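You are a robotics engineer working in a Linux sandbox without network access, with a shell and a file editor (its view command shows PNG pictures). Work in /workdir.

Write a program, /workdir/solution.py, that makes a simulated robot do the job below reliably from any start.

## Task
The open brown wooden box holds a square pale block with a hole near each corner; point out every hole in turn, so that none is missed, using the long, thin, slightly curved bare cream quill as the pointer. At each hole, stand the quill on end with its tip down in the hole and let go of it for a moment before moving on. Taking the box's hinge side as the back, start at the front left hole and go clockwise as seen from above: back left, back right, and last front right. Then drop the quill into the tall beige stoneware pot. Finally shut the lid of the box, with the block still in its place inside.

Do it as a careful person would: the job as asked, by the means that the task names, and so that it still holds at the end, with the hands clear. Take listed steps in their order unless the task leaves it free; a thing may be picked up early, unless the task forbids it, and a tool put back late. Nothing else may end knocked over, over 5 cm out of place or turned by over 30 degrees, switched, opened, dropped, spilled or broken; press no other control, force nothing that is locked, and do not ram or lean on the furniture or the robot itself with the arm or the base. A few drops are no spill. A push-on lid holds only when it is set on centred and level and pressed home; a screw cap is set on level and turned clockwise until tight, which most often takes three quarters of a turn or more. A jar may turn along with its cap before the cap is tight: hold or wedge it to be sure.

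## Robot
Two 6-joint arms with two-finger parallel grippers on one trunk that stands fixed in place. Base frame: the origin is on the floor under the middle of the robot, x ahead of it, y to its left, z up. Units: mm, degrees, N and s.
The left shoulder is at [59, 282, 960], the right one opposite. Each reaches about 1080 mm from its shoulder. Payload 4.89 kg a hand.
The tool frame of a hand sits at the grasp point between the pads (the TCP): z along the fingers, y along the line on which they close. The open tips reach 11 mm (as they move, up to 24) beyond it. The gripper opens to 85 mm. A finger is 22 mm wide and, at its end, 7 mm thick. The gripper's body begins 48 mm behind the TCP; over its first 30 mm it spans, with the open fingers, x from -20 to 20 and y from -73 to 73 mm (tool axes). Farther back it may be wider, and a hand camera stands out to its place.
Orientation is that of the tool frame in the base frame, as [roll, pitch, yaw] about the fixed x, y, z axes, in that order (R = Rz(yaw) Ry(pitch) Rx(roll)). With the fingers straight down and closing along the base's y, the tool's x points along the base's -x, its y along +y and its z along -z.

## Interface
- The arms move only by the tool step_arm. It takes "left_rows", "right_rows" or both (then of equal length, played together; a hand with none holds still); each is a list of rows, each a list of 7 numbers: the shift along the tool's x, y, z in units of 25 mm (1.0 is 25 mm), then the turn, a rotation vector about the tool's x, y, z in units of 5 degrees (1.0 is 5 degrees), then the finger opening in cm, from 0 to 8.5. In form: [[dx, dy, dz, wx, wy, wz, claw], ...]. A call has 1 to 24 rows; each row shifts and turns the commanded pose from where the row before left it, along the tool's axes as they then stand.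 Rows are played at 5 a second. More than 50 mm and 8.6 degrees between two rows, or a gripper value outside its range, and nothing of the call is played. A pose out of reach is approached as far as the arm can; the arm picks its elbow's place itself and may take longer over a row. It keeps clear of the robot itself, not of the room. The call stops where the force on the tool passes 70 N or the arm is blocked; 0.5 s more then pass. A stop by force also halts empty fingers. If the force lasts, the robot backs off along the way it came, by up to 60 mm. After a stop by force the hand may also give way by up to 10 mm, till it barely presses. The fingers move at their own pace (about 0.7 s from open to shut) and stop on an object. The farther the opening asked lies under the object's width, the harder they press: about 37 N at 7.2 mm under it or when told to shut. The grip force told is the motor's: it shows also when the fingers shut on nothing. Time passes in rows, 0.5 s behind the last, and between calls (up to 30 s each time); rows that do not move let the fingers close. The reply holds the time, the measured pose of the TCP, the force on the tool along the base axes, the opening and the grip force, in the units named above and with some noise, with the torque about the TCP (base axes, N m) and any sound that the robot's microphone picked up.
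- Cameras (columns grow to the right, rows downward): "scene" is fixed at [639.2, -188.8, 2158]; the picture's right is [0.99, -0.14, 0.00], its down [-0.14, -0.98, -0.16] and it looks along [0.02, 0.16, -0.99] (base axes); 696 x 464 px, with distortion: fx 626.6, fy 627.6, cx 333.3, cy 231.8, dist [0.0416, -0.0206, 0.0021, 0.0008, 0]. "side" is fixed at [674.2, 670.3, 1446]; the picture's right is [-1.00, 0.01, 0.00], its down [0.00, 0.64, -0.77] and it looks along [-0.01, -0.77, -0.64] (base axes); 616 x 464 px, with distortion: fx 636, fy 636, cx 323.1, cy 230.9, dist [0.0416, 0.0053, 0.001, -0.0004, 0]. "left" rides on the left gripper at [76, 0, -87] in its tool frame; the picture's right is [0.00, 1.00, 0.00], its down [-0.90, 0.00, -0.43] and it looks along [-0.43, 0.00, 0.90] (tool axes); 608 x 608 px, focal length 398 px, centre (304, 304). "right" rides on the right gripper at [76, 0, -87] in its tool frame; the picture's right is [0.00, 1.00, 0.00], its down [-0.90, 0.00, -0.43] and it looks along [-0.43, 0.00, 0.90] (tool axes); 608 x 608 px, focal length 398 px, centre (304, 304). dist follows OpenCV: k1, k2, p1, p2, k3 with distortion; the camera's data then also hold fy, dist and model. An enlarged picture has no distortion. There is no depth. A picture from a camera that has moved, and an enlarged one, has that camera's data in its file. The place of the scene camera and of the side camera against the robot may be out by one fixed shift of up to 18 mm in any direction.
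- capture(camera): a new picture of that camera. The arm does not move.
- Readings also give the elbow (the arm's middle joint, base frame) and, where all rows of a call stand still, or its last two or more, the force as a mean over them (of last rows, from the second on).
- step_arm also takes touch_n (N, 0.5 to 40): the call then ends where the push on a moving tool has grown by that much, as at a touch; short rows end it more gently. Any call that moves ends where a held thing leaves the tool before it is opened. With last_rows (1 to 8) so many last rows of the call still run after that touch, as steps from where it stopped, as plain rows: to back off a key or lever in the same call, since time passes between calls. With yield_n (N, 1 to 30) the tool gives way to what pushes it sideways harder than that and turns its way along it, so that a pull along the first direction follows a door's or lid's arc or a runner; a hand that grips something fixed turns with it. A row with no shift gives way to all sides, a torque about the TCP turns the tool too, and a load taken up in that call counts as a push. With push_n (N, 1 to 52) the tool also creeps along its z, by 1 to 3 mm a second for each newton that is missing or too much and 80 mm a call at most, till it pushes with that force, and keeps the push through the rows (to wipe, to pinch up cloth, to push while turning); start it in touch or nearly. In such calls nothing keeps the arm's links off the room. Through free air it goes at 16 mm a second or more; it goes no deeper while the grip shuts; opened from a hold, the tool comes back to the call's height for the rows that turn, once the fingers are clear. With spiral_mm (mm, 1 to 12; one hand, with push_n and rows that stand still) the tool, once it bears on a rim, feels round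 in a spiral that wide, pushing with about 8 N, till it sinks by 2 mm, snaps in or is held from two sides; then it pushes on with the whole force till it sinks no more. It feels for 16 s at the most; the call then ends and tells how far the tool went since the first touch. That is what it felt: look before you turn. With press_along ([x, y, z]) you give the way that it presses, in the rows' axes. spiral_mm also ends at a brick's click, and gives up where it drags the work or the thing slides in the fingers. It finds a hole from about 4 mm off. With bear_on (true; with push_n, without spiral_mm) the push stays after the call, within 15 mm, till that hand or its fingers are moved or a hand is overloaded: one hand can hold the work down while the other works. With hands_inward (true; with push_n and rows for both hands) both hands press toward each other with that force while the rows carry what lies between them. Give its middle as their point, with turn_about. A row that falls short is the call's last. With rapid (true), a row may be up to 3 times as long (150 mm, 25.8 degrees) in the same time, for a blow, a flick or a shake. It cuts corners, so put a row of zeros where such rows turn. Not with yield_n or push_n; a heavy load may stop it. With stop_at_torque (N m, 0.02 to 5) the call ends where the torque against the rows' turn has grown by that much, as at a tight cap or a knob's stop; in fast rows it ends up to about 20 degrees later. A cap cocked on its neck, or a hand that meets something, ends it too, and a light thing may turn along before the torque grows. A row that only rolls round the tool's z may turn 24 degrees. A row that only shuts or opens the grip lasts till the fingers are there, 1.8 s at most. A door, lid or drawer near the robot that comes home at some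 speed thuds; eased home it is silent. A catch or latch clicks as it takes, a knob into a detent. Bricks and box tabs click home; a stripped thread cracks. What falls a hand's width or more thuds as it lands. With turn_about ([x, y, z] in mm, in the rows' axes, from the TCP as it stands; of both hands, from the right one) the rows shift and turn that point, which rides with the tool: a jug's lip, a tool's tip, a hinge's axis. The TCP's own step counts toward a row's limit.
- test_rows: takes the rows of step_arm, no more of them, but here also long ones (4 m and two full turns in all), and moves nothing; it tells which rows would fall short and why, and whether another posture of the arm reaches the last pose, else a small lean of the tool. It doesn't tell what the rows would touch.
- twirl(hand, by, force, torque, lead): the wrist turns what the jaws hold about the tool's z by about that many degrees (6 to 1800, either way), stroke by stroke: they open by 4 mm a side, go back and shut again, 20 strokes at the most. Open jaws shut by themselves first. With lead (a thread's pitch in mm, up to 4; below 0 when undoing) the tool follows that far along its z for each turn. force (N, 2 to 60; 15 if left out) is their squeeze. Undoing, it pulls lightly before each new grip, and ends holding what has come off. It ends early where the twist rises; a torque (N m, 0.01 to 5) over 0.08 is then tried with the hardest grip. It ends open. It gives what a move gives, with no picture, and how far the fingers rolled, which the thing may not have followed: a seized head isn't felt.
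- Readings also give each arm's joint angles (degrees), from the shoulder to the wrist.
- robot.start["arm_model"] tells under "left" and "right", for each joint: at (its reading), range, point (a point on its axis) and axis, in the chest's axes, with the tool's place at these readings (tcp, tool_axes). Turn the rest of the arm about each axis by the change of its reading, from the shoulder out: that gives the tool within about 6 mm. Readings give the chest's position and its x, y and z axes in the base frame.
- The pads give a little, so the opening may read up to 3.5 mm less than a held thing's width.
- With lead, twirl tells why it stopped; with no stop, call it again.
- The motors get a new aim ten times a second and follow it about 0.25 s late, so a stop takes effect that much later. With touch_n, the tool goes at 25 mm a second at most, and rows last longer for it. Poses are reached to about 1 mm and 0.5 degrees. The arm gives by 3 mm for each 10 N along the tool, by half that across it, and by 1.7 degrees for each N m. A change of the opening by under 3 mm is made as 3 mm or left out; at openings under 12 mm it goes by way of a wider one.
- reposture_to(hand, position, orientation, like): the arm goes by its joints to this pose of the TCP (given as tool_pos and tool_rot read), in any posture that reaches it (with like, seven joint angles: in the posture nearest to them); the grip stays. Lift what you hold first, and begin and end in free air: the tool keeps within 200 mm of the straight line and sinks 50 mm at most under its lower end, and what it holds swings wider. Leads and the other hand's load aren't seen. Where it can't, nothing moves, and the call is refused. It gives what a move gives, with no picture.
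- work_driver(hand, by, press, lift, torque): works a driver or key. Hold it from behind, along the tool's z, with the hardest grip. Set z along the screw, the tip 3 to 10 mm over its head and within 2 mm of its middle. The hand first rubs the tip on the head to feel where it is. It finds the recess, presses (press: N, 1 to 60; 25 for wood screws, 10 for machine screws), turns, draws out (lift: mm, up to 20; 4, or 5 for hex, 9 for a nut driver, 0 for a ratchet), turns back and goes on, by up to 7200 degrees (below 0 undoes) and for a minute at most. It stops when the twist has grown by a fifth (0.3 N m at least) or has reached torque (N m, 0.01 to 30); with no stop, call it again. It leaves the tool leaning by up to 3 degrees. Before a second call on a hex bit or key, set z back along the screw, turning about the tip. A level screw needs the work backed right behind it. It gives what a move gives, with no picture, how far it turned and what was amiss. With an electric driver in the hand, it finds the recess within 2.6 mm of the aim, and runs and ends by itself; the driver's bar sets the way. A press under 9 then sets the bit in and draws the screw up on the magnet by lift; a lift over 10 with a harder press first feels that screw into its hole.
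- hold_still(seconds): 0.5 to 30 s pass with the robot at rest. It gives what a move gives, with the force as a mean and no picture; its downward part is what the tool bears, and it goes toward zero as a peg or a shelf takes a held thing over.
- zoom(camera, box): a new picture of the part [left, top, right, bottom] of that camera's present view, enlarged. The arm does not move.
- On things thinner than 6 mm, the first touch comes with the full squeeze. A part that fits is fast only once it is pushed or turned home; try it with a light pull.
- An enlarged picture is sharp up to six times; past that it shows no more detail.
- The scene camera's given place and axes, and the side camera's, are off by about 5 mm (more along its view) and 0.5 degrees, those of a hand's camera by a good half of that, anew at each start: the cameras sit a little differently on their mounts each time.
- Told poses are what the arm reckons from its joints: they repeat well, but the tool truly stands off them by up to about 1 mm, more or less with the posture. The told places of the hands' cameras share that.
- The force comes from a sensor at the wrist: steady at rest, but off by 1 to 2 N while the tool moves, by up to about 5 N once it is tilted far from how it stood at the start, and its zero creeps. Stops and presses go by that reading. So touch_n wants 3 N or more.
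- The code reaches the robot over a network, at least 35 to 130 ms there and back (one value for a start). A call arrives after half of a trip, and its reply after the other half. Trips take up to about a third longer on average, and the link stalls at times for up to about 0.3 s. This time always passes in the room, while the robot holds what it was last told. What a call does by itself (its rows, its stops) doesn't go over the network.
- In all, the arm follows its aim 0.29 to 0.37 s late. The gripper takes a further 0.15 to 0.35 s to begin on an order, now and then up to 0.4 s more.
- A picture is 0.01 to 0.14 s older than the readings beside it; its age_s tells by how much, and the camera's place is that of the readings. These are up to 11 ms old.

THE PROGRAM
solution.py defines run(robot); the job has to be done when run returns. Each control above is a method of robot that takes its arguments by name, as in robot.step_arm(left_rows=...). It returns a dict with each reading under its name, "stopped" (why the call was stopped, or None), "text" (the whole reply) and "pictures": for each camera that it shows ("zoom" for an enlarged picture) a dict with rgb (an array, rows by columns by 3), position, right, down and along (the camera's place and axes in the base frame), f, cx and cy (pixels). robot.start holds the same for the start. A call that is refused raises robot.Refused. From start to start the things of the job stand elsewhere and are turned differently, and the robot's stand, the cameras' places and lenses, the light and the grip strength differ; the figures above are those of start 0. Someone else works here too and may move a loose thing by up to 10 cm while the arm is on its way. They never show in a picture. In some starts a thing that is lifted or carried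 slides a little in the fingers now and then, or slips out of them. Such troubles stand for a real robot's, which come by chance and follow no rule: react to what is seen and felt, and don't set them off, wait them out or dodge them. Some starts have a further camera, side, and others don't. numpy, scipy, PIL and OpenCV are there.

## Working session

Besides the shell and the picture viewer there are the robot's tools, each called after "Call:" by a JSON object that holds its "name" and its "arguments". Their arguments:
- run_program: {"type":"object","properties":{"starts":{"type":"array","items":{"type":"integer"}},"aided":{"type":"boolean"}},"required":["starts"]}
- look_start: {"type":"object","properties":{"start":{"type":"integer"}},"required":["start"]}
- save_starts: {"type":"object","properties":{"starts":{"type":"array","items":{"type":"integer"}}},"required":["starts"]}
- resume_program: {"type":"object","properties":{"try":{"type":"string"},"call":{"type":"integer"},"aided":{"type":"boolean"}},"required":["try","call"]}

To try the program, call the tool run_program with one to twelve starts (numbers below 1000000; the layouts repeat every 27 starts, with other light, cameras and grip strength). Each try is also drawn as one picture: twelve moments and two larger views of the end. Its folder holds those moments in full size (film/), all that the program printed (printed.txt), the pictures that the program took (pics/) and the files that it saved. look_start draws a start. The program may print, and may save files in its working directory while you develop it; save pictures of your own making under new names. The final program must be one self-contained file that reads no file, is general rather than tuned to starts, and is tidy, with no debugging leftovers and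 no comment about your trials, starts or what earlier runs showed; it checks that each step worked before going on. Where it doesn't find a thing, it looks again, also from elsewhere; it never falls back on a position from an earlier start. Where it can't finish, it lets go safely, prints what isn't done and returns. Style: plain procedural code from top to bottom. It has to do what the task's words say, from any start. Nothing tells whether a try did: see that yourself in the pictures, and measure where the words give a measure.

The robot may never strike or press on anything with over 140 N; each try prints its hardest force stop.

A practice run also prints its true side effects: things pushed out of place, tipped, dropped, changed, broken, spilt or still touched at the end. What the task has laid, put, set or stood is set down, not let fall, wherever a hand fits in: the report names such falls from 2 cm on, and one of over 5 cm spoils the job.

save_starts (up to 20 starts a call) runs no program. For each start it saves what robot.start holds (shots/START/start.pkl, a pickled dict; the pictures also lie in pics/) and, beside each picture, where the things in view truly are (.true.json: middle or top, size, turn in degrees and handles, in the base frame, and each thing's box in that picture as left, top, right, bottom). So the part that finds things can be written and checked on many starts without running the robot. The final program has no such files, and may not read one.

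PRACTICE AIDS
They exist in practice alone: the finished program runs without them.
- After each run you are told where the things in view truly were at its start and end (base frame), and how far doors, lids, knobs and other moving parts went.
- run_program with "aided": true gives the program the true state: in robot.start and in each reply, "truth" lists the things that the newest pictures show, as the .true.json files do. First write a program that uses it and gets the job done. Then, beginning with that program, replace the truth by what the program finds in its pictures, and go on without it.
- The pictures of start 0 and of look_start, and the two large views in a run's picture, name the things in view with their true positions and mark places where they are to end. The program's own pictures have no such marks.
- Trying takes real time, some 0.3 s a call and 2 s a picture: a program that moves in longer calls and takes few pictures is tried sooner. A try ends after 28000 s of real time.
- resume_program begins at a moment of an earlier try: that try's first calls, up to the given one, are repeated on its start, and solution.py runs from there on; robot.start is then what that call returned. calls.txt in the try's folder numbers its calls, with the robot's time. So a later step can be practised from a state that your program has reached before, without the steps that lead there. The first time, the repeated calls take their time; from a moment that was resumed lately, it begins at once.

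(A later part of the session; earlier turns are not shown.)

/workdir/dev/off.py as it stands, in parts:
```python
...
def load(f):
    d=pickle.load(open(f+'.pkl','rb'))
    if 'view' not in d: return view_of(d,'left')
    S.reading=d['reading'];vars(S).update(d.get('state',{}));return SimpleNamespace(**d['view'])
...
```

```bash
cd /workdir; cat dev/p2_cam.py dev/p3_block.py
```

```text
# ---------------------------------------------------------------- cameras

def view_of(picture, camera):
    if camera in HANDS:
        told = compose(pose_of(camera), (LENS, LENS_AXES))
    else:
        told = np.array(picture["position"], float), axes(picture["along"], np.array(picture["right"], float))
    dist = picture.get("dist")
    return SimpleNamespace(rgb=np.asarray(picture["rgb"]), camera=camera, told=told, dist=None if dist is None else np.array(dist),
                           focal=np.array([picture["f"], picture.get("fy") or picture["f"]]),
                           centre=np.array([picture["cx"], picture["cy"]]))


def lens_frame(view, mount=None):
    """The camera's pose with the error of its mount taken out."""
    mount = S.mount[view.camera] if mount is None else mount
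    return compose(view.told, (mount[:3], turn(mount[3:])))


def project(view, points, frame=None):
    seen = local(frame or lens_frame(view), points)
    flat = seen[..., :2] / np.maximum(seen[..., 2:], 1)
    if view.dist is not None:
        k1, k2, p1, p2, k3 = view.dist
        x, y = np.clip(flat[..., 0], -1.2, 1.2), np.clip(flat[..., 1], -1.2, 1.2)
        r = x * x + y * y
        gain = 1 + r * (k1 + r * (k2 + r * k3))
        flat = np.stack([x * gain + 2 * p1 * x * y + p2 * (r + 2 * x * x),
                         y * gain + 2 * p2 * x * y + p1 * (r + 2 * y * y)], -1)
    return flat * view.focal + view.centre - 0.5


def sample(image, pixels):
    pixels = pixels.astype(np.float32)
    return cv2.remap(image, pixels[..., 0], pixels[..., 1], cv2.INTER_LINEAR, borderValue=(np.nan,) * 4)


def smoothed(view, point, grain):
    """The picture with details finer than the grain (mm at that point) blurred away."""
    sigma = grain * view.focal[0] / norm(point - view.told[0])
    return cv2.GaussianBlur(view.rgb.astype(np.float32), (0, 0), max(sigma, 0.3))


def top_view(view, frame, half, step):
    """The picture redrawn on the frame's plane, with rows along its x, and the place of each pixel."""
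    x, y = (np.arange(-h, h + step / 2, step) for h in half)
    grid = place(frame, np.stack(np.meshgrid(x, y, [0.0], indexing="ij"), -1)[:, :, 0])
    return sample(smoothed(view, frame[0], 0.45 * step), project(view, grid)), grid


def footprint(view, height):
    """The middle and half size of the part of the bench that the view shows at the height."""
    x, y = np.meshgrid(np.arange(450, 1101, 25.0), np.arange(-700, 701, 25.0))
    points = np.column_stack([x.ravel(), y.ravel(), np.full(x.size, height)])
    pixels = project(view, points)
    points = points[np.all((pixels > 0) & (pixels < view.rgb.shape[1::-1]), 1)]
    if len(points) == 0:
        return (np.array([750.0, 0, height]), np.eye(3)), np.array([100.0, 100.0])
    return ((points.min(0) + points.max(0)) / 2, np.eye(3)), np.ptp(points, axis=0)[:2] / 2 + 25


def moved(image, shift):
    """At each pixel, the value found the given rows and columns farther on."""
    matrix = np.float32([[1, 0, shift[1]], [0, 1, shift[0]]])
    return cv2.warpAffine(image, matrix, image.shape[1::-1], flags=cv2.WARP_INVERSE_MAP | cv2.INTER_LINEAR,
                          borderMode=cv2.BORDER_REPLICATE)


def compass(count):
    angles = np.arange(count) * 2 * np.pi / count
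    return np.column_stack([np.cos(angles), np.sin(angles)])


def peaks(score, count, apart, least):
    score, found = np.nan_to_num(score, nan=-9.0), []
    while len(found) < count and score.max() > least:
        i, j = np.unravel_index(score.argmax(), score.shape)
        found.append((i, j))
        score[max(i - apart, 0):i + apart + 1, max(j - apart, 0):j + apart + 1] = -9
    return found


def look(camera):
    S.views[camera] = view_of(S.robot.capture(camera=camera)["pictures"][camera], camera)
    return S.views[camera]


def look_closely(camera, points, margin):
    """An enlarged picture of the points, with a margin in mm around them."""
    whole = S.views[camera]
    if camera in HANDS:
        whole = SimpleNamespace(**{**vars(whole), "told": compose(pose_of(camera), (LENS, LENS_AXES))})
    points = np.atleast_2d(points)
    pixels = project(whole, points)
    border = margin * whole.focal[0] / norm(points - whole.told[0]).min()
    size = np.array(whole.rgb.shape[1::-1], float)
    share = np.clip(((np.ptp(pixels, axis=0) + 2 * border) / size).max(), 1 / 6, 1)
    if share > 0.9:
        return look(camera)
    corner = np.clip((pixels.min(0) + pixels.max(0) - share * size) / 2, 0, size * (1 - share))
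    box = [int(v) for v in (*corner, *(corner + share * size))]
    return view_of(S.robot.zoom(camera=camera, box=box)["pictures"]["zoom"], camera)


def viewing_pose(hand, eye, target, roll=0.0, others=None):
    """A free pose with the camera at the eye and the target in its picture, rolled about as asked; else None.

    With no roll the camera is on the robot's side of the fingers; 90 puts it on the arm's outer side.
    """
    arm = S.arms[hand]
    inward = unit((arm.base - eye) * [1, 1, 0])
    for more, lean in sorted(itertools.product(range(-165, 181, 15), (0, 12, 24)), key=lambda c: abs(c[0]) + 2 * c[1]):
        aimed = axes(target - eye, -turn(arm.sign * (roll + more) * UP) @ inward)[:, [1, 0, 2]] * [-1, 1, 1]
        aimed = turn(lean * np.cross(UP, inward)) @ aimed
        pose = compose((eye, aimed), inverse((LENS, LENS_AXES)))
        seen = local((eye, aimed), target)
        if seen[1] < 0.06 * seen[2] and is_free(hand, pose, S.opening[hand], (60, 30, 25, 30), others):
            return pose
    return None


def begin(robot):
    vars(S).clear()
    start = robot.start
    S.robot, S.reading = robot, start
    S.arms = {hand: read_arm(start, hand) for hand in HANDS}
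    S.opening = {hand: 85.0 for hand in HANDS}
    S.home = {hand: (S.arms[hand].base + [440, 60 * S.arms[hand].sign, 140], turn([0, 180, 0])) for hand in HANDS}
    S.views = {camera: view_of(picture, camera) for camera, picture in start["pictures"].items()}
    S.mount = {camera: np.zeros(6) for camera in S.views}
    S.table, S.lid = BENCH_HEIGHT, 92.0
    S.box = S.block = S.pot = S.standing = S.holder = S.grasp = None
    S.sightings = []


# ---------------------------------------------------------------- the block and its holes

def round_openings(view, frame, half, radius, step):
    """Centres of the dark round openings of that radius in the frame's plane, the clearest first."""
    image, grid = top_view(view, frame, half, step)
    grey = cv2.GaussianBlur(np.nan_to_num(image.mean(2)) + 8, (0, 0), 1.0)
    shade, size = np.log(grey), radius / step
    rises = [moved(shade, u * (size + 3.2)) - moved(shade, u * (size - 3.2)) for u in compass(16)]
    score = np.tanh(np.sort(rises, 0)[2:10] / 0.4).mean(0)
    centres, rays, radii = [], compass(48), size + np.arange(-5.2, 5.2, 0.2)
    for i, j in peaks(cv2.GaussianBlur(score, (0, 0), 1.0), 8, 16, 0.12):
        spokes = np.array([i, j])[:, None, None] + rays.T[:, :, None] * radii
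        edge = radii[np.gradient(ndimage.map_coordinates(grey, spokes, mode="nearest"), axis=1).argmax(1)]
        fit = optimize.least_squares(lambda c: rays @ c[:2] + c[2] - edge, [0, 0, size], loss="cauchy", f_scale=0.4)
        RAW.append((grid[i, j], score[i, j], np.median(np.abs(fit.fun)), fit.x[2] * step))
        if np.median(np.abs(fit.fun)) < 0.42 and abs(fit.x[2] / size - 1) < 0.1:
            centres.append(grid[i, j] + frame[1][:, :2] @ fit.x[:2] * step)
    return np.reshape(centres, (-1, 3))


def spot_block(view):
    """Likely frames of the block: places where four dark dots make a square of the right size."""
    image, grid = top_view(view, *footprint(view, S.table + BLOCK_TOP), 1.0)
    shade = cv2.GaussianBlur(np.log(image.mean(2) + 8), (0, 0), 1.0)
    dots = np.nan_to_num(np.min([moved(shade, 6 * u) for u in compass(8)], 0) - shade, nan=-1)
    dots = ndimage.maximum_filter(np.tanh(dots / 0.3), 3)
    spins = [turn(yaw * UP) for yaw in range(-45, 45, 3)]
    scores = np.array([np.sort([moved(dots, hole) for hole in HOLES @ spin.T], 0)[:2].mean(0) for spin in spins])
    scores = ndimage.gaussian_filter(scores, 1, mode="nearest")
    RAW.extend((grid[i, j], scores[:, i, j].max()) for i, j in peaks(scores.max(0), 3, 40, 0.0))
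    return [(grid[i, j], spins[scores[:, i, j].argmax()]) for i, j in peaks(scores.max(0), 2, 40, 0.2)]


def spot_pot(view):
    return round_openings(view, *footprint(view, S.table + POT_HEIGHT), POT_MOUTH, 1.25)


def sight_holes(view, doubt):
    """The holes seen in the view, as {number: place}, taking the block to be within the doubt (mm)."""
    spots, holes = round_openings(view, S.block, [26 + doubt] * 2, HOLE_RADIUS, 0.25), place(S.block, HOLES)
    best = {}
    for spot, hole in itertools.product(spots, holes):
        if norm(spot - hole) < doubt:
            gaps = norm(spots[:, None] - (holes + spot - hole))
            found = {k: spots[gaps[:, k].argmin()] for k in range(4) if gaps[:, k].min() < 1 + 0.1 * doubt}
            best = max(best, found, key=len)
    return best


def move_block(block):
    """Take the block, and the box with it, to be in this place."""
    S.box, S.block = compose(block, compose(inverse(S.block), S.box)), block


def adjust():
    """Fit the block's place and the errors of the hand cameras' mounts to all sightings of holes."""
    def unpack(x):
        return (S.block[0] + x[:3], S.block[1] @ turn(x[3] * UP)), dict(zip(HANDS, x[4:].reshape(2, 6)))

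    def misfit(x):
        block, mounts = unpack(x)
        parts = [x[4:] / np.tile([2.5, 2.5, 2.5, 0.3, 0.3, 0.3], 2)]
        for view, numbers, pixels, weight in S.sightings:
            scale = norm(block[0] - view.told[0]) / view.focal[0]
            seen = project(view, place(block, HOLES[numbers]), lens_frame(view, mounts[view.camera]))
            parts.append(((seen - pixels) * scale * weight / 0.4).ravel())
        return np.concatenate(parts + [[(block[0][2] - BENCH_HEIGHT - BLOCK_TOP) / 4]])

    fit = optimize.least_squares(misfit, np.r_[np.zeros(4), S.mount["left"], S.mount["right"]], loss="soft_l1", f_scale=2)
    block, mounts = unpack(fit.x)
    move_block(block)
    S.table = block[0][2] - BLOCK_TOP
    S.mount.update(mounts)


def follow_block(view):
    """Correct the block's place by the holes in the view: it lies loose and may have been nudged."""
    found = sight_holes(view, 8)
    if len(found) >= 2:
        model, seen = HOLES[list(found)], local(S.block, np.array(list(found.values())))
        a, b = model - model.mean(0), seen - seen.mean(0)
        spin = turn(np.degrees(np.arctan2(np.cross(a, b)[:, 2].sum(), (a * b).sum())) * UP)
        S.block = compose(S.block, (seen.mean(0) - spin @ model.mean(0), spin))
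    return len(found) >= 2


def edge_strength(view, image, frames, corners):
    """For each frame, how well the outline through these corners lies on edges in the picture."""
    corners = np.array(corners, float)
    sides = np.roll(corners, -1, 0) - corners
    shares = np.linspace(0.1, 0.9, 12)[:, None]
    points = np.array([place(frame, (corners[:, None] + shares * sides[:, None]).reshape(-1, 3)) for frame in frames])
    along = np.array([np.repeat(sides, len(shares), 0) @ frame[1].T for frame in frames])
    across = 1.3 * unit(np.cross(along, points - view.told[0]))
    step = sample(image, project(view, points + across)) - sample(image, project(view, points - across))
    return np.tanh(np.nan_to_num(np.abs(step)) / 0.35).mean(1)


def measure_box(views, anew):
    """Fit the box and the angle of its lid to the edges in the views; anew, also find the hinge's side."""
    images = [np.log(smoothed(view, S.block[0], 0.7)[..., 1] + 6) for view in views]
    square = np.array([[1, 1, 0], [1, -1, 0], [-1, -1, 0], [-1, 1, 0]])
    body = [square * [*(BOX_HALF - inset), 0] + height * UP for inset, height in ((0.5, 0), (0.5, BOX_HEIGHT), (5.5, BOX_HEIGHT))]
    lid = [square * [LID_LENGTH / 2 - 2.5, BOX_HALF[1] - 0.5, 0] + [-LID_LENGTH / 2 - 2, 0, z] for z in (0.5, LID_THICKNESS - 0.5)]

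    def merit(frames, outlines):
        return sum(edge_strength(view, image, frames, outline) for view, image in zip(views, images) for outline in outlines)

    def moved_box(box, x, y, yaw):
        return compose(box, (np.array([x, y, 0.0]), turn(yaw * UP)))

    box = S.box
    if anew:
        centred = shifted(S.block, -BLOCK_TOP * UP)
        boxes = [moved_box(moved_box(centred, 0, 0, yaw), x, y, 0)
                 for yaw in (0, 90) for x in range(-6, 7, 2) for y in range(-36, 37, 2)]
        box = boxes[merit(boxes, body).argmax()]
    choices = [(moved_box(box, 0, 0, yaw), angle) for yaw in (0, 180)[:1 + anew] for angle in np.arange(0, 108, 1.5)]
    box, angle = choices[merit([lid_frame(angle, box) for box, angle in choices], lid).argmax()]
    for step in (1.5, 1.0, 0.5, 0.25):
        choices = [(moved_box(box, x, y, yaw / 2), angle + swing)
                   for x, y, yaw, swing in itertools.product((-step, 0, step), repeat=4)]
        merits = merit([c[0] for c in choices], body) + merit([lid_frame(c[1], c[0]) for c in choices], lid)
        box, angle = choices[merits.argmax()]
    S.box, S.lid = box, angle
    quarters = np.round((heading_of(box[1][:, 0]) - heading_of(S.block[1][:, 0])) / 90)
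    S.block = S.block[0], S.block[1] @ turn(90 * quarters * UP)
    DBG('box', *views, S.box[0], heading_of(S.box[1][:, 0]), S.lid, merits.max() / len(views))


def watching_pose(hand):
    """Where this hand's camera looks into the box from the side while the other hand works."""
    for aside, height in ((230, 280), (260, 300), (300, 330), (200, 330)):
        eye = place(S.block, [-50, -S.arms[hand].sign * aside, height])
        pose = viewing_pose(hand, eye, S.block[0] + 60 * UP, 70)
        if pose is not None:
            return pose
    return None


def close_pose(hand):
    """Where the camera sees the holes from as near, and with the hand turned, as it will be at work."""
    for heading, slant in itertools.product(sorted(range(-45, 46, 15), key=abs), (45, 55)):
        ahead = level(heading_of(S.box[1][:, 0]) + heading)
        orientation = axes(ahead * np.sin(np.radians(slant)) - UP * np.cos(np.radians(slant)), -UP)
        pose = place(S.block, [10, 0, 0]) - 112 * ahead + 135 * UP - orientation @ LENS, orientation
        if is_free(hand, pose, S.opening[hand], (15, 10, 0, 0)):
            return pose
    return None


def take_sighting(hand, pose, weight):
    if pose is None:
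        return False
    travel(hand, pose)
    view = look_closely(hand, place(S.block, HOLES), 22)
    found = sight_holes(view, 18)
    DBG('cal', hand, view, found)
    if len(found) >= 2:
        S.sightings.append((view, list(found), project(view, np.array(list(found.values()))), weight))
        adjust()
    return len(found) >= 2


def calibrate(hand):
    """Sight the holes from several sides; this fixes the block's place and the camera's mount."""
    seen, views = 0, []
    for offset, roll in (((-70, 60, 340), 0), ((-60, 200, 300), -60), ((-40, 100, 300), 150)):
        eye = S.block[0] + np.array(offset) * [1, -S.arms[hand].sign, 1]
        seen += take_sighting(hand, viewing_pose(hand, eye, S.block[0] + 25 * UP, roll), 1)
    views.append(look(hand))
    seen += take_sighting(hand, watching_pose(hand), 3)
    views.append(look(hand))
    if seen < 2:
        raise Trouble("the %s camera doesn't see the holes" % hand)
    measure_box(views, False)
    set_fingers(hand, 14)
    take_sighting(hand, close_pose(hand), 3)
```

```bash
cd /workdir; cat dev/p4_quillsee.py dev/p6_holes.py; cat dev/dbg.py dev/off.py; echo ------; cat /tmp/e.py; echo -----; cat /tmp/e2.py
```

```text
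# ---------------------------------------------------------------- seeing the quill
#
# What is known of the quill is kept as marks (station, point, direction, doubt): the quill's middle line at that
# station lies level with the point along the direction, to within the doubt.

def paleness(image):
    """High on cream, low on brown wood, and nearly blind to the wood's grain."""
    shade = np.log(image + 6)
    return shade[..., 1] - 0.8 * shade[..., 0]


def hidden(view, points):
    """Which points the box, the pot, the block or a hand hide from the view."""
    eye = lens_frame(view)[0]
    rays, lengths = unit(eye - points), norm(eye - points)
    probes = points[:, None] + rays[:, None] * np.arange(2, 130, 3.0)[:, None]
    covered = (room_distance(probes.reshape(-1, 3)).reshape(len(points), -1) < 0.5).any(1)
    if S.block is not None:
        inside = local(S.block, points)
        covered |= (inside[:, 2] < 0.5) & (np.abs(inside[:, :2]).max(1) < BLOCK_HALF)
    for hand in HANDS:
        balls = arm_balls(hand, joints_of(hand), S.opening[hand])[0]
        balls = balls[norm(balls[:, :3] - eye) > balls[:, 3] + 20]
        offsets = balls[None, :, :3] - points[:, None]
        nearest = np.clip((offsets * rays[:, None]).sum(2), 0, lengths[:, None])
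        covered |= (norm(offsets - nearest[..., None] * rays[:, None]) < balls[:, 3]).any(1)
    return covered


def trace(view, quill, spread):
    """Look for the quill in the view, up to spread = (tip, bow, cut end, lengthwise) mm off its guessed pose."""
    step, eye, axis = 0.2, lens_frame(view)[0], quill[1][:, 0]
    stations = np.arange(-spread[3] - 5, QUILL_LENGTH + spread[3] + 5, 0.5)
    points = place(quill, quill_line(stations))
    across = unit(np.cross(axis, points - eye))
    middle = int((1.3 * max(spread[0], spread[2]) + spread[1] + 5) / step)
    offsets = np.arange(-middle, middle + 1) * step
    image = paleness(smoothed(view, points[len(points) // 2], 0.2))
    sharp = sample(image, project(view, points[:, None] + offsets[:, None] * across[:, None]))
    strip = ndimage.convolve1d(sharp, np.full(7, 1 / 7), axis=0)

    # A bar has an edge on either side; one that is paler than its ground counts most.
    rise = np.nan_to_num(np.roll(strip, -3, 1) - np.roll(strip, 3, 1))
    radii = np.interp(stations, QUILL_X, np.maximum(QUILL_RADIUS, 1.4))
    rows, columns, reach = np.arange(len(stations))[:, None], np.arange(len(offsets)), np.round(radii / step).astype(int)[:, None]
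    left, right = rise[rows, (columns - reach) % len(offsets)], -rise[rows, (columns + reach) % len(offsets)]
    bar = np.tanh(np.maximum(np.minimum(left, right), 0.4 * np.minimum(np.abs(left), np.abs(right))) / 0.04)

    share, bow = stations / QUILL_LENGTH, quill_line(stations)[:, 1] / max(QUILL_BOW)
    shapes = np.array(list(itertools.product(*(np.arange(-s, s + 0.01, d) for s, d in zip(spread, (0.5, 1.0, 0.5))))))
    curves = np.round(shapes @ np.array([1 - share, bow, share])[:, ::6] / step).astype(int) + middle
    weight = ((stations > 0) & (stations < QUILL_LENGTH))[::6]
    best = shapes[(bar[rows[::6, 0], curves] @ weight).argmax()]
    curve = np.round(best @ [1 - share, bow, share] / step).astype(int) + middle

    # Each edge is then placed by itself.
    near = np.arange(-4, 5)
    edges = [(curve[:, None] + sign * reach + near)[rows[:, 0], np.abs(rise[rows, curve[:, None] + sign * reach + near]).argmax(1)]
             for sign in (-1, 1)]
    centres = points + across * ((offsets[edges[0]] + offsets[edges[1]]) / 2)[:, None]
    strength = bar[rows, curve[:, None] + np.arange(-2, 3)].max(1)
    in_view = np.isfinite(strip[rows[:, 0], curve]) & ~hidden(view, centres)

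    # An end counts only where it shows against an even ground.
    ground = np.nan_to_num(np.mean([sharp[rows, curve[:, None] + sign * np.arange(14, 19)] for sign in (-1, 1)], (0, 2)))
    contrast = np.abs(np.nan_to_num(sharp[rows, curve[:, None] + np.arange(-3, 4)].mean(1) - ground))
    ends, slide = {}, 0.0
    for station, inward in ((QUILL_LENGTH, -1), (0.0, 1)):
        places = np.flatnonzero(np.abs(stations - station) <= spread[3])
        inner, outer = (places[:, None] + sign * inward * np.arange(1, 9) for sign in (1, -1))
        drop = contrast[inner].mean(1) - contrast[outer].mean(1)
        even = np.abs(ground[inner].mean(1) - ground[outer].mean(1)) < 0.6 * drop
        last = [np.sum(strength[i::-inward][3:33] > 0.6) < 4 for i in places]
        drop *= even & last & in_view[inner].all(1) & in_view[outer].all(1)
        if drop.max() > 0.04:
            end = places[drop.argmax()]
            point = points[end] + across[end] * offsets[curve[end]]
            slant = abs(axis @ unit(point - eye))
            ends[station] = point + inward * axis * QUILL_RADIUS[0] * slant / np.sqrt(1.05 - slant ** 2)
            slide = (ends[station] - points[end]) @ axis + stations[end] - station

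    on_quill = in_view & (stations - slide > 2) & (stations - slide < QUILL_LENGTH - 2)
    found = on_quill & (strength > 0.45)
    marks = [(stations[i] - slide, centres[i], unit(np.cross(axis, centres[i] - eye)), 0.35 / strength[i])
             for i in np.flatnonzero(found) if i % 4 == 0]
    marks += [(station, point, unit(np.cross(np.cross(axis, point - eye), point - eye)), 0.4) for station, point in ends.items()]
    return SimpleNamespace(marks=marks, ends=ends, seen=found.sum() / 2, open=on_quill.sum() / 2, stations=stations[found] - slide,
                           widths=(edges[1] - edges[0])[found] * step)


def ties(station, point, doubts, directions=np.eye(3)):
    return [(station, point, direction, doubt) for direction, doubt in zip(directions.T, doubts)]


def fit_quill(marks, guess):
    """The quill's pose that suits the marks best."""
    stations, points, directions, doubts = (np.array(column) for column in zip(*marks))
    share, arch = stations / QUILL_LENGTH, max(QUILL_BOW)
    blend = np.column_stack([1 - share, quill_line(stations)[:, 1] / arch, share])

    def misfit(x):
        tip, bow, end = x.reshape(3, 3)
        shape = [(norm(end - tip) - QUILL_LENGTH) / 0.5, (norm(bow) - arch) / 0.4, bow @ unit(end - tip) / 0.1]
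        return np.r_[((blend @ x.reshape(3, 3) - points) * directions).sum(1) / doubts, shape]

    start = np.r_[guess[0], arch * guess[1][:, 1], place(guess, [QUILL_LENGTH, 0, 0])]
    rough = optimize.least_squares(misfit, start, loss="soft_l1").x
    tip, bow, end = optimize.least_squares(misfit, rough, loss="cauchy", f_scale=1.5).x.reshape(3, 3)
    return tip, axes(end - tip, bow)[:, [2, 0, 1]]


def measure_quill(views, guess, spread, known):
    """The quill's pose from the views and the marks known beforehand, and what each view showed of it."""
    loose = [mark for station in (0, 60, 120) for mark in ties(station, place(guess, quill_line(station)), [15] * 3)]
    quill = guess
    for reach in (spread, (2, 1, 2, max(spread[3] / 2, 3)), (1, 1, 1, 3)):
        traces = [trace(view, quill, reach) for view in views]
        marks = [mark for t in traces if t.seen > 12 for mark in t.marks]
        quill = fit_quill(marks + known + loose, quill)
    return quill, traces


def spot_quill(view, frame, half):
    """Likely frames of the quill lying in the frame's plane: bare pale lines as long as it is, the clearest first."""
    image, grid = top_view(view, frame, half, 1.0)
    pale = cv2.GaussianBlur(paleness(image), (0, 0), 0.8)
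    size = int(norm(pale.shape))
    headings, scores = np.arange(0, 180, 4), []
    for heading in headings:
        matrix = cv2.getRotationMatrix2D((pale.shape[1] / 2, pale.shape[0] / 2), -float(heading), 1)
        matrix[:, 2] += (size - np.array(pale.shape[::-1])) / 2
        strip = cv2.blur(np.nan_to_num(cv2.warpAffine(pale, matrix, (size, size), borderValue=np.nan), nan=2), (1, 7))
        left, right, far_left, far_right = (np.roll(strip, n, 1) for n in (5, -5, 16, -16))
        ridge = np.tanh(np.maximum(strip - np.maximum(left, right) - 0.02, 0) / 0.07)
        vane = np.minimum(np.maximum(np.abs(left - far_left), np.abs(right - far_right)) + np.abs(left - right), 0.2) / 0.2
        body = cv2.blur(cv2.dilate(ridge * (1 - 0.4 * vane), np.ones((1, 5))), (3, 110))
        beyond = cv2.blur(cv2.dilate(ridge, np.ones((1, 7))), (3, 14))
        score = body - 0.3 * (np.roll(beyond, 72, 0) + np.roll(beyond, -72, 0))
        scores.append(cv2.warpAffine(score, matrix, pale.shape[::-1], flags=cv2.WARP_INVERSE_MAP | cv2.INTER_LINEAR))
    found = []
    for i, j in peaks(np.max(scores, 0), 4, 30, 0.45):
        spin = frame[1] @ turn(headings[np.argmax([score[i, j] for score in scores])] * UP)
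        found.append((grid[i, j] - spin @ [QUILL_LENGTH / 2, 1.5, 0], spin))
        RAW.append((grid[i, j], np.max(scores, 0)[i, j]))
    return found


def reversed_quill(quill):
    return compose(quill, (np.array([QUILL_LENGTH, 0, 0]), turn([0, 180, 0])))


def measure_lying(view, guess, spread):
    """The quill lying on the bench near the guess, with its thick rounded end as the tip; or None."""
    flat = [(station, (S.table + 1.9) * UP, UP, 0.3) for station in (0, 60, 120)]
    quill, (seen,) = measure_quill([view], guess, spread, flat)
    RAW.append((seen.seen, list(seen.ends), [(seen.ends[k] - place(quill, quill_line(k))) @ quill[1][:, 0] for k in seen.ends]))
    if seen.seen < 85 or not seen.ends:
        return None
    if np.polyfit(seen.stations, seen.widths, 1)[0] > 0:
        quill = measure_quill([view], reversed_quill(quill), (2, 1, 2, 3), flat)[0]
    RAW.append(np.polyfit(seen.stations, seen.widths, 1) * [100, 1])
    return quill


# ---------------------------------------------------------------- pointing out the holes

GRIP_STATION, GRIP_DEPTH, GRIP_OPENING = 100.0, 13.0, 28.0


def held_quill():
    return compose(pose_of(S.holder), S.grasp)


def squeeze(hand):
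    """Shut the fingers; tells whether they hold something as thin as the quill."""
    set_fingers(hand, 1.0)
    play(hand, [], rest=3)
    return holds(hand)


def holds(hand):
    return S.reading[hand + "_grasp_force"] > 6 and 1.5 < S.reading[hand + "_gripper_width"] < 6


def upright_pose(grasp, tip, heading):
    """The tool's pose that holds the quill on end with its tip at the point, the fingers pointing at the heading."""
    orientation = axes(UP, level(heading)) @ axes(tangent(grasp, 20), UP).T
    return tip - orientation @ grasp[0], orientation


def hole_heading(hand, grasp, number):
    """The heading at which the hand can best stand the quill in the hole, or None."""
    hole, best = place(S.block, HOLES[number]), (3.0, None)
    straight = heading_of(S.box[1][:, 0])
    for heading in straight + np.arange(-60, 61, 5):
        poses = [upright_pose(grasp, hole + height * UP, heading) for height in (-HOLE_DEPTH, HOVER)]
        joints = [solve_arm(hand, pose) for pose in poses]
        if all(q is not None for q in joints):
            balls = arm_balls(hand, joints[0], GRIP_OPENING)[0]
            room = min((room_distance(balls[:, :3]) - balls[:, 3]).min(), (balls[:, 2] - balls[:, 3]).min() - S.table - 15)
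            merit = min(room, 12) + 0.1 * min(joints[0][2], joints[1][2], 45) - 0.03 * abs(heading - straight)
            best = max(best, (merit, heading), key=lambda b: b[0]) if room > 2 else best
    return best[1]


HOVER = 85.0


def post_watcher(hand):
    """Put the other hand's camera where it looks into the box from the side."""
    watcher = OTHER[hand]
    for aside, height in ((230, 280), (260, 300), (300, 330)):
        eye = place(S.block, [-50, 0, height]) - S.arms[watcher].sign * aside * S.box[1][:, 1]
        pose = viewing_pose(watcher, eye, S.block[0] + 60 * UP, 70)
        if pose is not None:
            if norm(pose[0] - pose_of(watcher)[0]) > 15:
                travel(watcher, pose)
            return
    raise Trouble("the %s camera can't be placed to watch" % watcher)


def both_views(hand, points, margin):
    own = look_closely(hand, points, margin)
    watch = look_closely(OTHER[hand], np.vstack([points, place(S.block, 1.2 * HOLES)]), margin)
    follow_block(watch)
    return own, watch


def measure_grasp(hand, spread):
    """See with both cameras how the quill sits in the fingers."""
    tool, guess = pose_of(hand), held_quill()
    stations = np.arange(QUILL_LENGTH)
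    station = stations[norm(place(S.grasp, quill_line(stations)) - [0, 0, GRIP_DEPTH + 5]).argmin()]
    pinch = ties(station, place(tool, place(S.grasp, quill_line(station)) * [1, 0, 1]), [6, 2, 6], tool[1])
    views = both_views(hand, place(guess, quill_line([0, station])), 8 + spread[0])
    quill, traces = measure_quill(views, guess, spread, pinch)
    grasp = compose(inverse(tool), quill)
    DBG('grasp', *views, quill[0] - S.block[0], grasp[0], place(grasp, quill_line(station)), [(float(t.seen), float(t.open), list(t.ends)) for t in traces])
    if any(t.seen < min(30, 0.5 * t.open) for t in traces):
        raise Trouble("the quill isn't seen in the fingers")
    S.grasp = grasp
    return traces


def insert(hand, number):
    heading = hole_heading(hand, S.grasp, number)
    def over(height):
        return upright_pose(S.grasp, place(S.block, HOLES[number]) + height * UP, heading)
    travel(hand, over(HOVER))
    post_watcher(hand)
    measure_grasp(hand, (14, 4, 6, 10))
    glide(hand, over(55), step=15, rest=0)
    glide(hand, over(6), step=8, rest=2)
    measure_grasp(hand, (4, 1, 2, 4))
    glide(hand, over(3), step=1.5)
    print(glide(hand, over(-HOLE_DEPTH - 3), step=1, rest=0, touch_n=3)[:20])
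    say(hand, 'in', held_quill()[0] - place(S.block, HOLES[number]))
    assert held_quill()[0][2] < S.block[0][2] - 8


def let_go(hand, number):
    hole = place(S.block, HOLES[number])
    tool = pose_of(hand)
    lean = turn(6 * unit(np.cross(tool[1][:, 2], UP)))
    pivot = hole - 7 * UP
    glide(hand, (pivot + lean @ (tool[0] - pivot) + 1.0 * UP, lean @ tool[1]), step=3)
    say(hand, 'leant')
    S.standing = held_quill()
    set_fingers(hand, GRIP_OPENING + 8)
    S.holder = None
    tool = pose_of(hand)
    glide(hand, shifted(tool, -45 * unit(tool[1][:, 2] - 0.3 * UP)), step=10, rest=5)


def measure_standing(hand, number):
    hole = place(S.block, HOLES[number])
    guess = hole - HOLE_DEPTH * UP, axes(UP, S.standing[1][:, 1])[:, [2, 0, 1]]
    views = both_views(hand, place(guess, quill_line([10, QUILL_LENGTH])), 30)
    hole = place(S.block, HOLES[number])
    seated = ties(0, hole - HOLE_DEPTH * UP, [1.2, 1.2, 0.6]) + ties(HOLE_DEPTH, hole, [0.8, 0.8, 1])
    quill, traces = measure_quill(views, guess, (3, 6, 30, 4), seated)
    DBG('stand', *views, quill[0] - hole, quill[1][:, 0], quill[1][:, 1], [(float(t.seen), float(t.open), list(t.ends)) for t in traces])
    S.standing = quill


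def standing_grip(hand):
    point, along = place(S.standing, quill_line(GRIP_STATION)), tangent(S.standing, GRIP_STATION)
    straight = heading_of(S.box[1][:, 0])
    for slant, heading in itertools.product((50, 60, 70, 80), sorted(range(-60, 61, 5), key=abs)):
        forward = axes(along, level(straight + heading))[:, 0]
        orientation = axes(forward * np.sin(np.radians(slant)) - along * np.cos(np.radians(slant)), -along)
        pose = point - GRIP_DEPTH * orientation[:, 2], orientation
        if is_free(hand, pose, GRIP_OPENING, (15, 3, 0, -99)):
            return pose


def retake(hand, number):
    pose = standing_grip(hand)
    set_fingers(hand, GRIP_OPENING)
    travel(hand, shifted(pose, -40 * pose[1][:, 2]))
    glide(hand, pose, step=8, rest=2)
    print(squeeze(hand))
    say(hand, 'retaken')
    S.holder, S.grasp, S.standing = hand, compose(inverse(pose), S.standing), None
    hole = place(S.block, HOLES[number])
    heading = heading_of(pose[1][:, 2])
    along = tangent(held_quill(), 10)
    glide(hand, shifted(pose_of(hand), 16 * along), step=3, rest=0)
    glide(hand, upright_pose(S.grasp, hole + 25 * UP, heading), step=8, rest=0)
    glide(hand, upright_pose(S.grasp, hole + HOVER * UP, heading), step=15)


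# ---- development helpers
import pickle
np.set_printoptions(precision=2,suppress=True,linewidth=200)
def keep(name,v):
    cv2.imwrite(name+'.png',v.rgb[:,:,::-1]);pickle.dump(dict(view=vars(v),reading={k:x for k,x in S.reading.items() if k not in('pictures','arm_model','text')},mount=S.mount,opening=S.opening),open(name+'.pkl','wb'));return v
def truth(r,name):
    for x in r.get('truth',[]):
        if x['name']==name:return x
def qtruth(cams=('left','right','side','scene')):
    for c in cams:
        t=truth(S.robot.capture(camera=c),'curved long quill')
        if t:return t
def qframe(t):
    R=turn([0,0,t['yaw']]);R=R@turn([0,0,180])@turn([0,0,0]);x=-R[:,0];R=turn([0,0,t['yaw']])@turn([180,0,0])
    return np.array(t['centre'])-R@[60,1.5,0],R
def aided_world(r):
    h=np.array(truth(r,'first jig hole')['top'])+[19,-19,0]
    S.box=(np.array([h[0],h[1],760.]),np.eye(3));S.block=(np.array([h[0],h[1],783.]),np.eye(3))
    S.pot=np.array([*truth(r,'stoneware feather pot')['centre'][:2],885.])
def say(h,*a):
    r=S.reading;print(*a,'|',h,np.array(r[h+'_tool_pos']),'F',r[h+'_force'],'w',r[h+'_gripper_width'],r[h+'_grasp_force'],'t',r['t'])
def tool(az,th,roll=0): return turn([0,0,az])@turn([0,180-th,0])@turn([0,0,roll])
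_n=[0]
def DBG(tag,*a):
    vs=[x for x in a if isinstance(x,SimpleNamespace) and hasattr(x,'rgb')]
    names=[]
    for v in vs:
        _n[0]+=1;names.append('%03d_%s'%(_n[0],tag))
        if hasattr(S.robot,'capture'):keep(names[-1],v)
    print(tag,*names,*[(list(x) if isinstance(x,dict) else x) for x in a if not(isinstance(x,SimpleNamespace) and hasattr(x,'rgb'))])
def keep(name,v):
    st={k:x for k,x in vars(S).items() if k not in('robot','reading','views','sightings','arms')}
    cv2.imwrite(name+'.png',v.rgb[:,:,::-1]);pickle.dump(dict(view=vars(v),reading={k:x for k,x in S.reading.items() if k not in('pictures','arm_model','text')},state=st),open(name+'.pkl','wb'));return v
def overlay(v,Q=None,tr=None):
    im=(255*(v.rgb[:,:,::-1]/255.)**.7).astype(np.uint8).copy()
    if Q is not None:
        s=np.arange(0,121,4.);P=place(Q,quill_line(s));n=unit(np.cross(Q[1][:,0],P-lens_frame(v)[0]))*np.interp(s,QUILL_X,QUILL_RADIUS)[:,None]
        for u in project(v,np.vstack([P+n,P-n])):cv2.circle(im,tuple(np.round(u*8).astype(int).clip(-9999,9999)),7,(255,255,0),-1,cv2.LINE_AA,3)
    if tr is not None:
        for m in tr.marks:cv2.circle(im,tuple(np.round(project(v,m[1])*8).astype(int)),8 if 0<m[0]<120 else 20,(0,0,255),-1,cv2.LINE_AA,3)
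    return im
RAW=[]
import glob,os,json
_src=''.join(open(f).read() for f in sorted(glob.glob('/workdir/dev/p[0-9]_*.py')))+open('/workdir/dev/dbg.py').read()
open('/tmp/_all.py','w').write(_src)
exec(compile(_src,'/tmp/_all.py','exec'))
def load_start(s):
    d=pickle.load(open(f'/workdir/shots/{s}/start.pkl','rb'))
    T={}
    for f in glob.glob(f'/workdir/shots/{s}/pics/*.true.json'):
        for t in json.load(open(f))['things']: T[t['name']]=t
    d['truth']=list(T.values());begin(SimpleNamespace(start=d));return d
def load(f):
    d=pickle.load(open(f+'.pkl','rb'))
    if 'view' not in d: return view_of(d,'left')
    S.reading=d['reading'];vars(S).update(d.get('state',{}));return SimpleNamespace(**d['view'])
from mont import mont
------
def apick(h):
    a=np.radians(20)
    set_fingers(h,14)
    for i in range(2):
        Q=qframe(qtruth());tip=-tangent(Q,100)
        R=axes(tip*np.sin(a)-UP*np.cos(a),tip);g=place(Q,quill_line(100));g[2]=760
        p=g-R@[-11,0,24]
        travel(h,(p+UP*(110 if i==0 else 40),R))
    glide(h,(p+UP*6,R));glide(h,(p-UP*4,R),step=1,touch_n=3,rest=0);say(h,'touch')
    play(h,[shifted(pose_of(h),-1.2*UP)],rest=0);squeeze(h);say(h,'closed')
    S.holder=h;S.grasp=compose(inverse(pose_of(h)),Q)
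    glide(h,shifted(pose_of(h),15*UP),step=5);glide(h,shifted(pose_of(h),70*UP));say(h,'lifted')
def run(robot):
    begin(robot);aided_world(robot.start);B=S.block
    for h in('right','left'):
        set_fingers(h,14);calibrate(h);print(S.mount[h]);calibrate_close(h);print(S.mount[h]);travel(h,S.home[h]);set_fingers(h,85)
    print(S.block[0]-B[0],S.block[1][1,0],S.mount['left'],S.mount['right'])
    h='left';apick(h)
    for k in range(4):
        insert(h,k);let_go(h,k);measure_standing(h,k);t=qtruth();print('TRUE',np.array(t['centre'])-place(S.block,HOLES[k]),t['yaw'],t['tilt']);retake(h,k)
-----
def lidnow(c='right'):
    t=truth(S.robot.capture(camera='scene'),'chair box lid');return t and t['now']
def run(robot):
    begin(robot);aided_world(robot.start);S.lid=92.1;h='left'
    K=np.array([-82.7,0,17]);R=turn([0,180,0])
    def at(a):return place(lid_frame(a),K)+[4,0,19],R
    set_fingers(h,30)
    travel('right',viewing_pose('right',S.block[0]+[0,-260,220],S.block[0]+[20,0,90],70))
    DBG('k',look('right'),look_closely('right',place(lid_frame(92),K),25))
    travel(h,shifted(at(92.1),40*UP));DBG('k',look(h));glide(h,at(92.1),step=8,rest=2);say(h,'at',lidnow())
    DBG('k',look_closely('right',place(lid_frame(92),K),35))
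    set_fingers(h,10);say(h,'shut',lidnow())
    for a,b in((92,70),(70,45),(45,20)):
        print(play(h,[at(x) for x in np.arange(a-3,b-1,-3)]));say(h,b,lidnow())
    DBG('k',look_closely('right',place(lid_frame(20),K),55))
    set_fingers(h,30);say(h,'open',lidnow());print(S.reading['text'][-200:]);play(h,[],rest=10);print(lidnow())
    set_fingers(h,10);say(h,'shut',lidnow())
    print(play(h,[at(x) for x in np.arange(18,-3,-1)],touch_n=6));say(h,0,lidnow())
    DBG('k',look_closely('right',place(lid_frame(0),K),55))
    set_fingers(h,30);glide(h,shifted(pose_of(h),80*UP));DBG('k',look(h),look('right'))
```

```bash
cd /workdir; ls shots/0 shots/0/pics runs/012_start3 runs/014_start0; cat shots/0/pics/*scene.true.json | python3 -c "
import json,sys
d=json.load(sys.stdin)
for t in d['things']: print(t)
"; cat dev/mont.py; python3 dev/mont.py 2 700 0.8 start0/pics/000_scene.png start0/pics/000_side.png start0/pics/000_left.png start0/pics/000_right.png
```

```text
runs/012_start3:
001_sv.pkl
001_sv.png
002_sv.pkl
002_sv.png
003_sv.pkl
003_sv.png
004_sv.pkl
004_sv.png
005_sv.pkl
005_sv.png
006_sv.pkl
006_sv.png
calls.txt
film
film.png
pics
printed.txt
solution.py

runs/014_start0:
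001_k.pkl
001_k.png
002_k.pkl
002_k.png
003_k.pkl
003_k.png
004_k.pkl
004_k.png
005_k.pkl
005_k.png
006_k.pkl
006_k.png
007_k.pkl
007_k.png
008_k.pkl
008_k.png
calls.txt
film
film.png
pics
printed.txt
solution.py

shots/0:
pics
start.pkl

shots/0/pics:
000_left.json
000_left.png
000_left.true.json
000_right.json
000_right.png
000_right.true.json
000_scene.json
000_scene.png
000_scene.true.json
000_side.json
000_side.png
000_side.true.json
{'name': 'curved long quill', 'centre': [716.0, 117.0, 762.0], 'size': [120.0, 8.0, 4.0], 'yaw': -86.0, 'tilt': 0, 'foot_top_z': [760.0, 764.0], 'box': [347, 163, 357, 214]}
{'name': 'first jig hole', 'top': [811.0, 169.0, 771.0], 'size': [6.0, 6.0], 'yaw': -90.0}
{'name': 'third jig hole', 'top': [849.0, 169.0, 771.0], 'size': [6.0, 6.0], 'yaw': -90.0}
{'name': 'fourth jig hole', 'top': [849.0, 131.0, 771.0], 'size': [6.0, 6.0], 'yaw': -90.0}
{'name': 'second jig hole', 'top': [811.0, 131.0, 771.0], 'size': [6.0, 6.0], 'yaw': -90.0}
{'name': 'stoneware feather pot', 'centre': [830.0, -304.0, 822.0], 'size': [84.0, 84.0, 125.0], 'yaw': -6.0, 'tilt': 0, 'foot_top_z': [760.0, 885.0], 'box': [412, 349, 459, 393]}
{'name': 'chair box lid', 'centre': [882.0, 150.0, 882.0], 'handles': [[897.0, 150.0, 913.0]], 'moves': 'turns', 'axis': [0.0, 1.0, 0.0], 'pivot': [877.0, 150.0, 831.0], 'now': 92.1, 'shut_open': [0.0, 105.0], 'box': [418, 107, 441, 190]}
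import sys,cv2,numpy as np
def mont(fs,out='/tmp/m.png',cols=3,size=608,gain=1.0):
    ims=[]
    for f in fs:
        im=cv2.imread(f) if isinstance(f,str) else f
        s=size/max(im.shape[:2]);im=cv2.resize(im,None,fx=s,fy=s,interpolation=cv2.INTER_AREA if s<1 else cv2.INTER_CUBIC)
        if gain!=1: im=(255*(im/255.)**(1/gain)).astype(np.uint8)
        c=np.zeros((size,size,3),np.uint8);c[:im.shape[0],:im.shape[1]]=im[:size,:size]
        if isinstance(f,str):cv2.putText(c,f[-34:],(4,14),0,.45,(0,255,255),1)
        ims.append(c)
    while len(ims)%cols:ims.append(np.zeros_like(ims[0]))
    cv2.imwrite(out,np.vstack([np.hstack(ims[i:i+cols]) for i in range(0,len(ims),cols)]))
if __name__=='__main__':
    mont(sys.argv[4:],cols=int(sys.argv[1]),size=int(sys.argv[2]),gain=float(sys.argv[3]))
```

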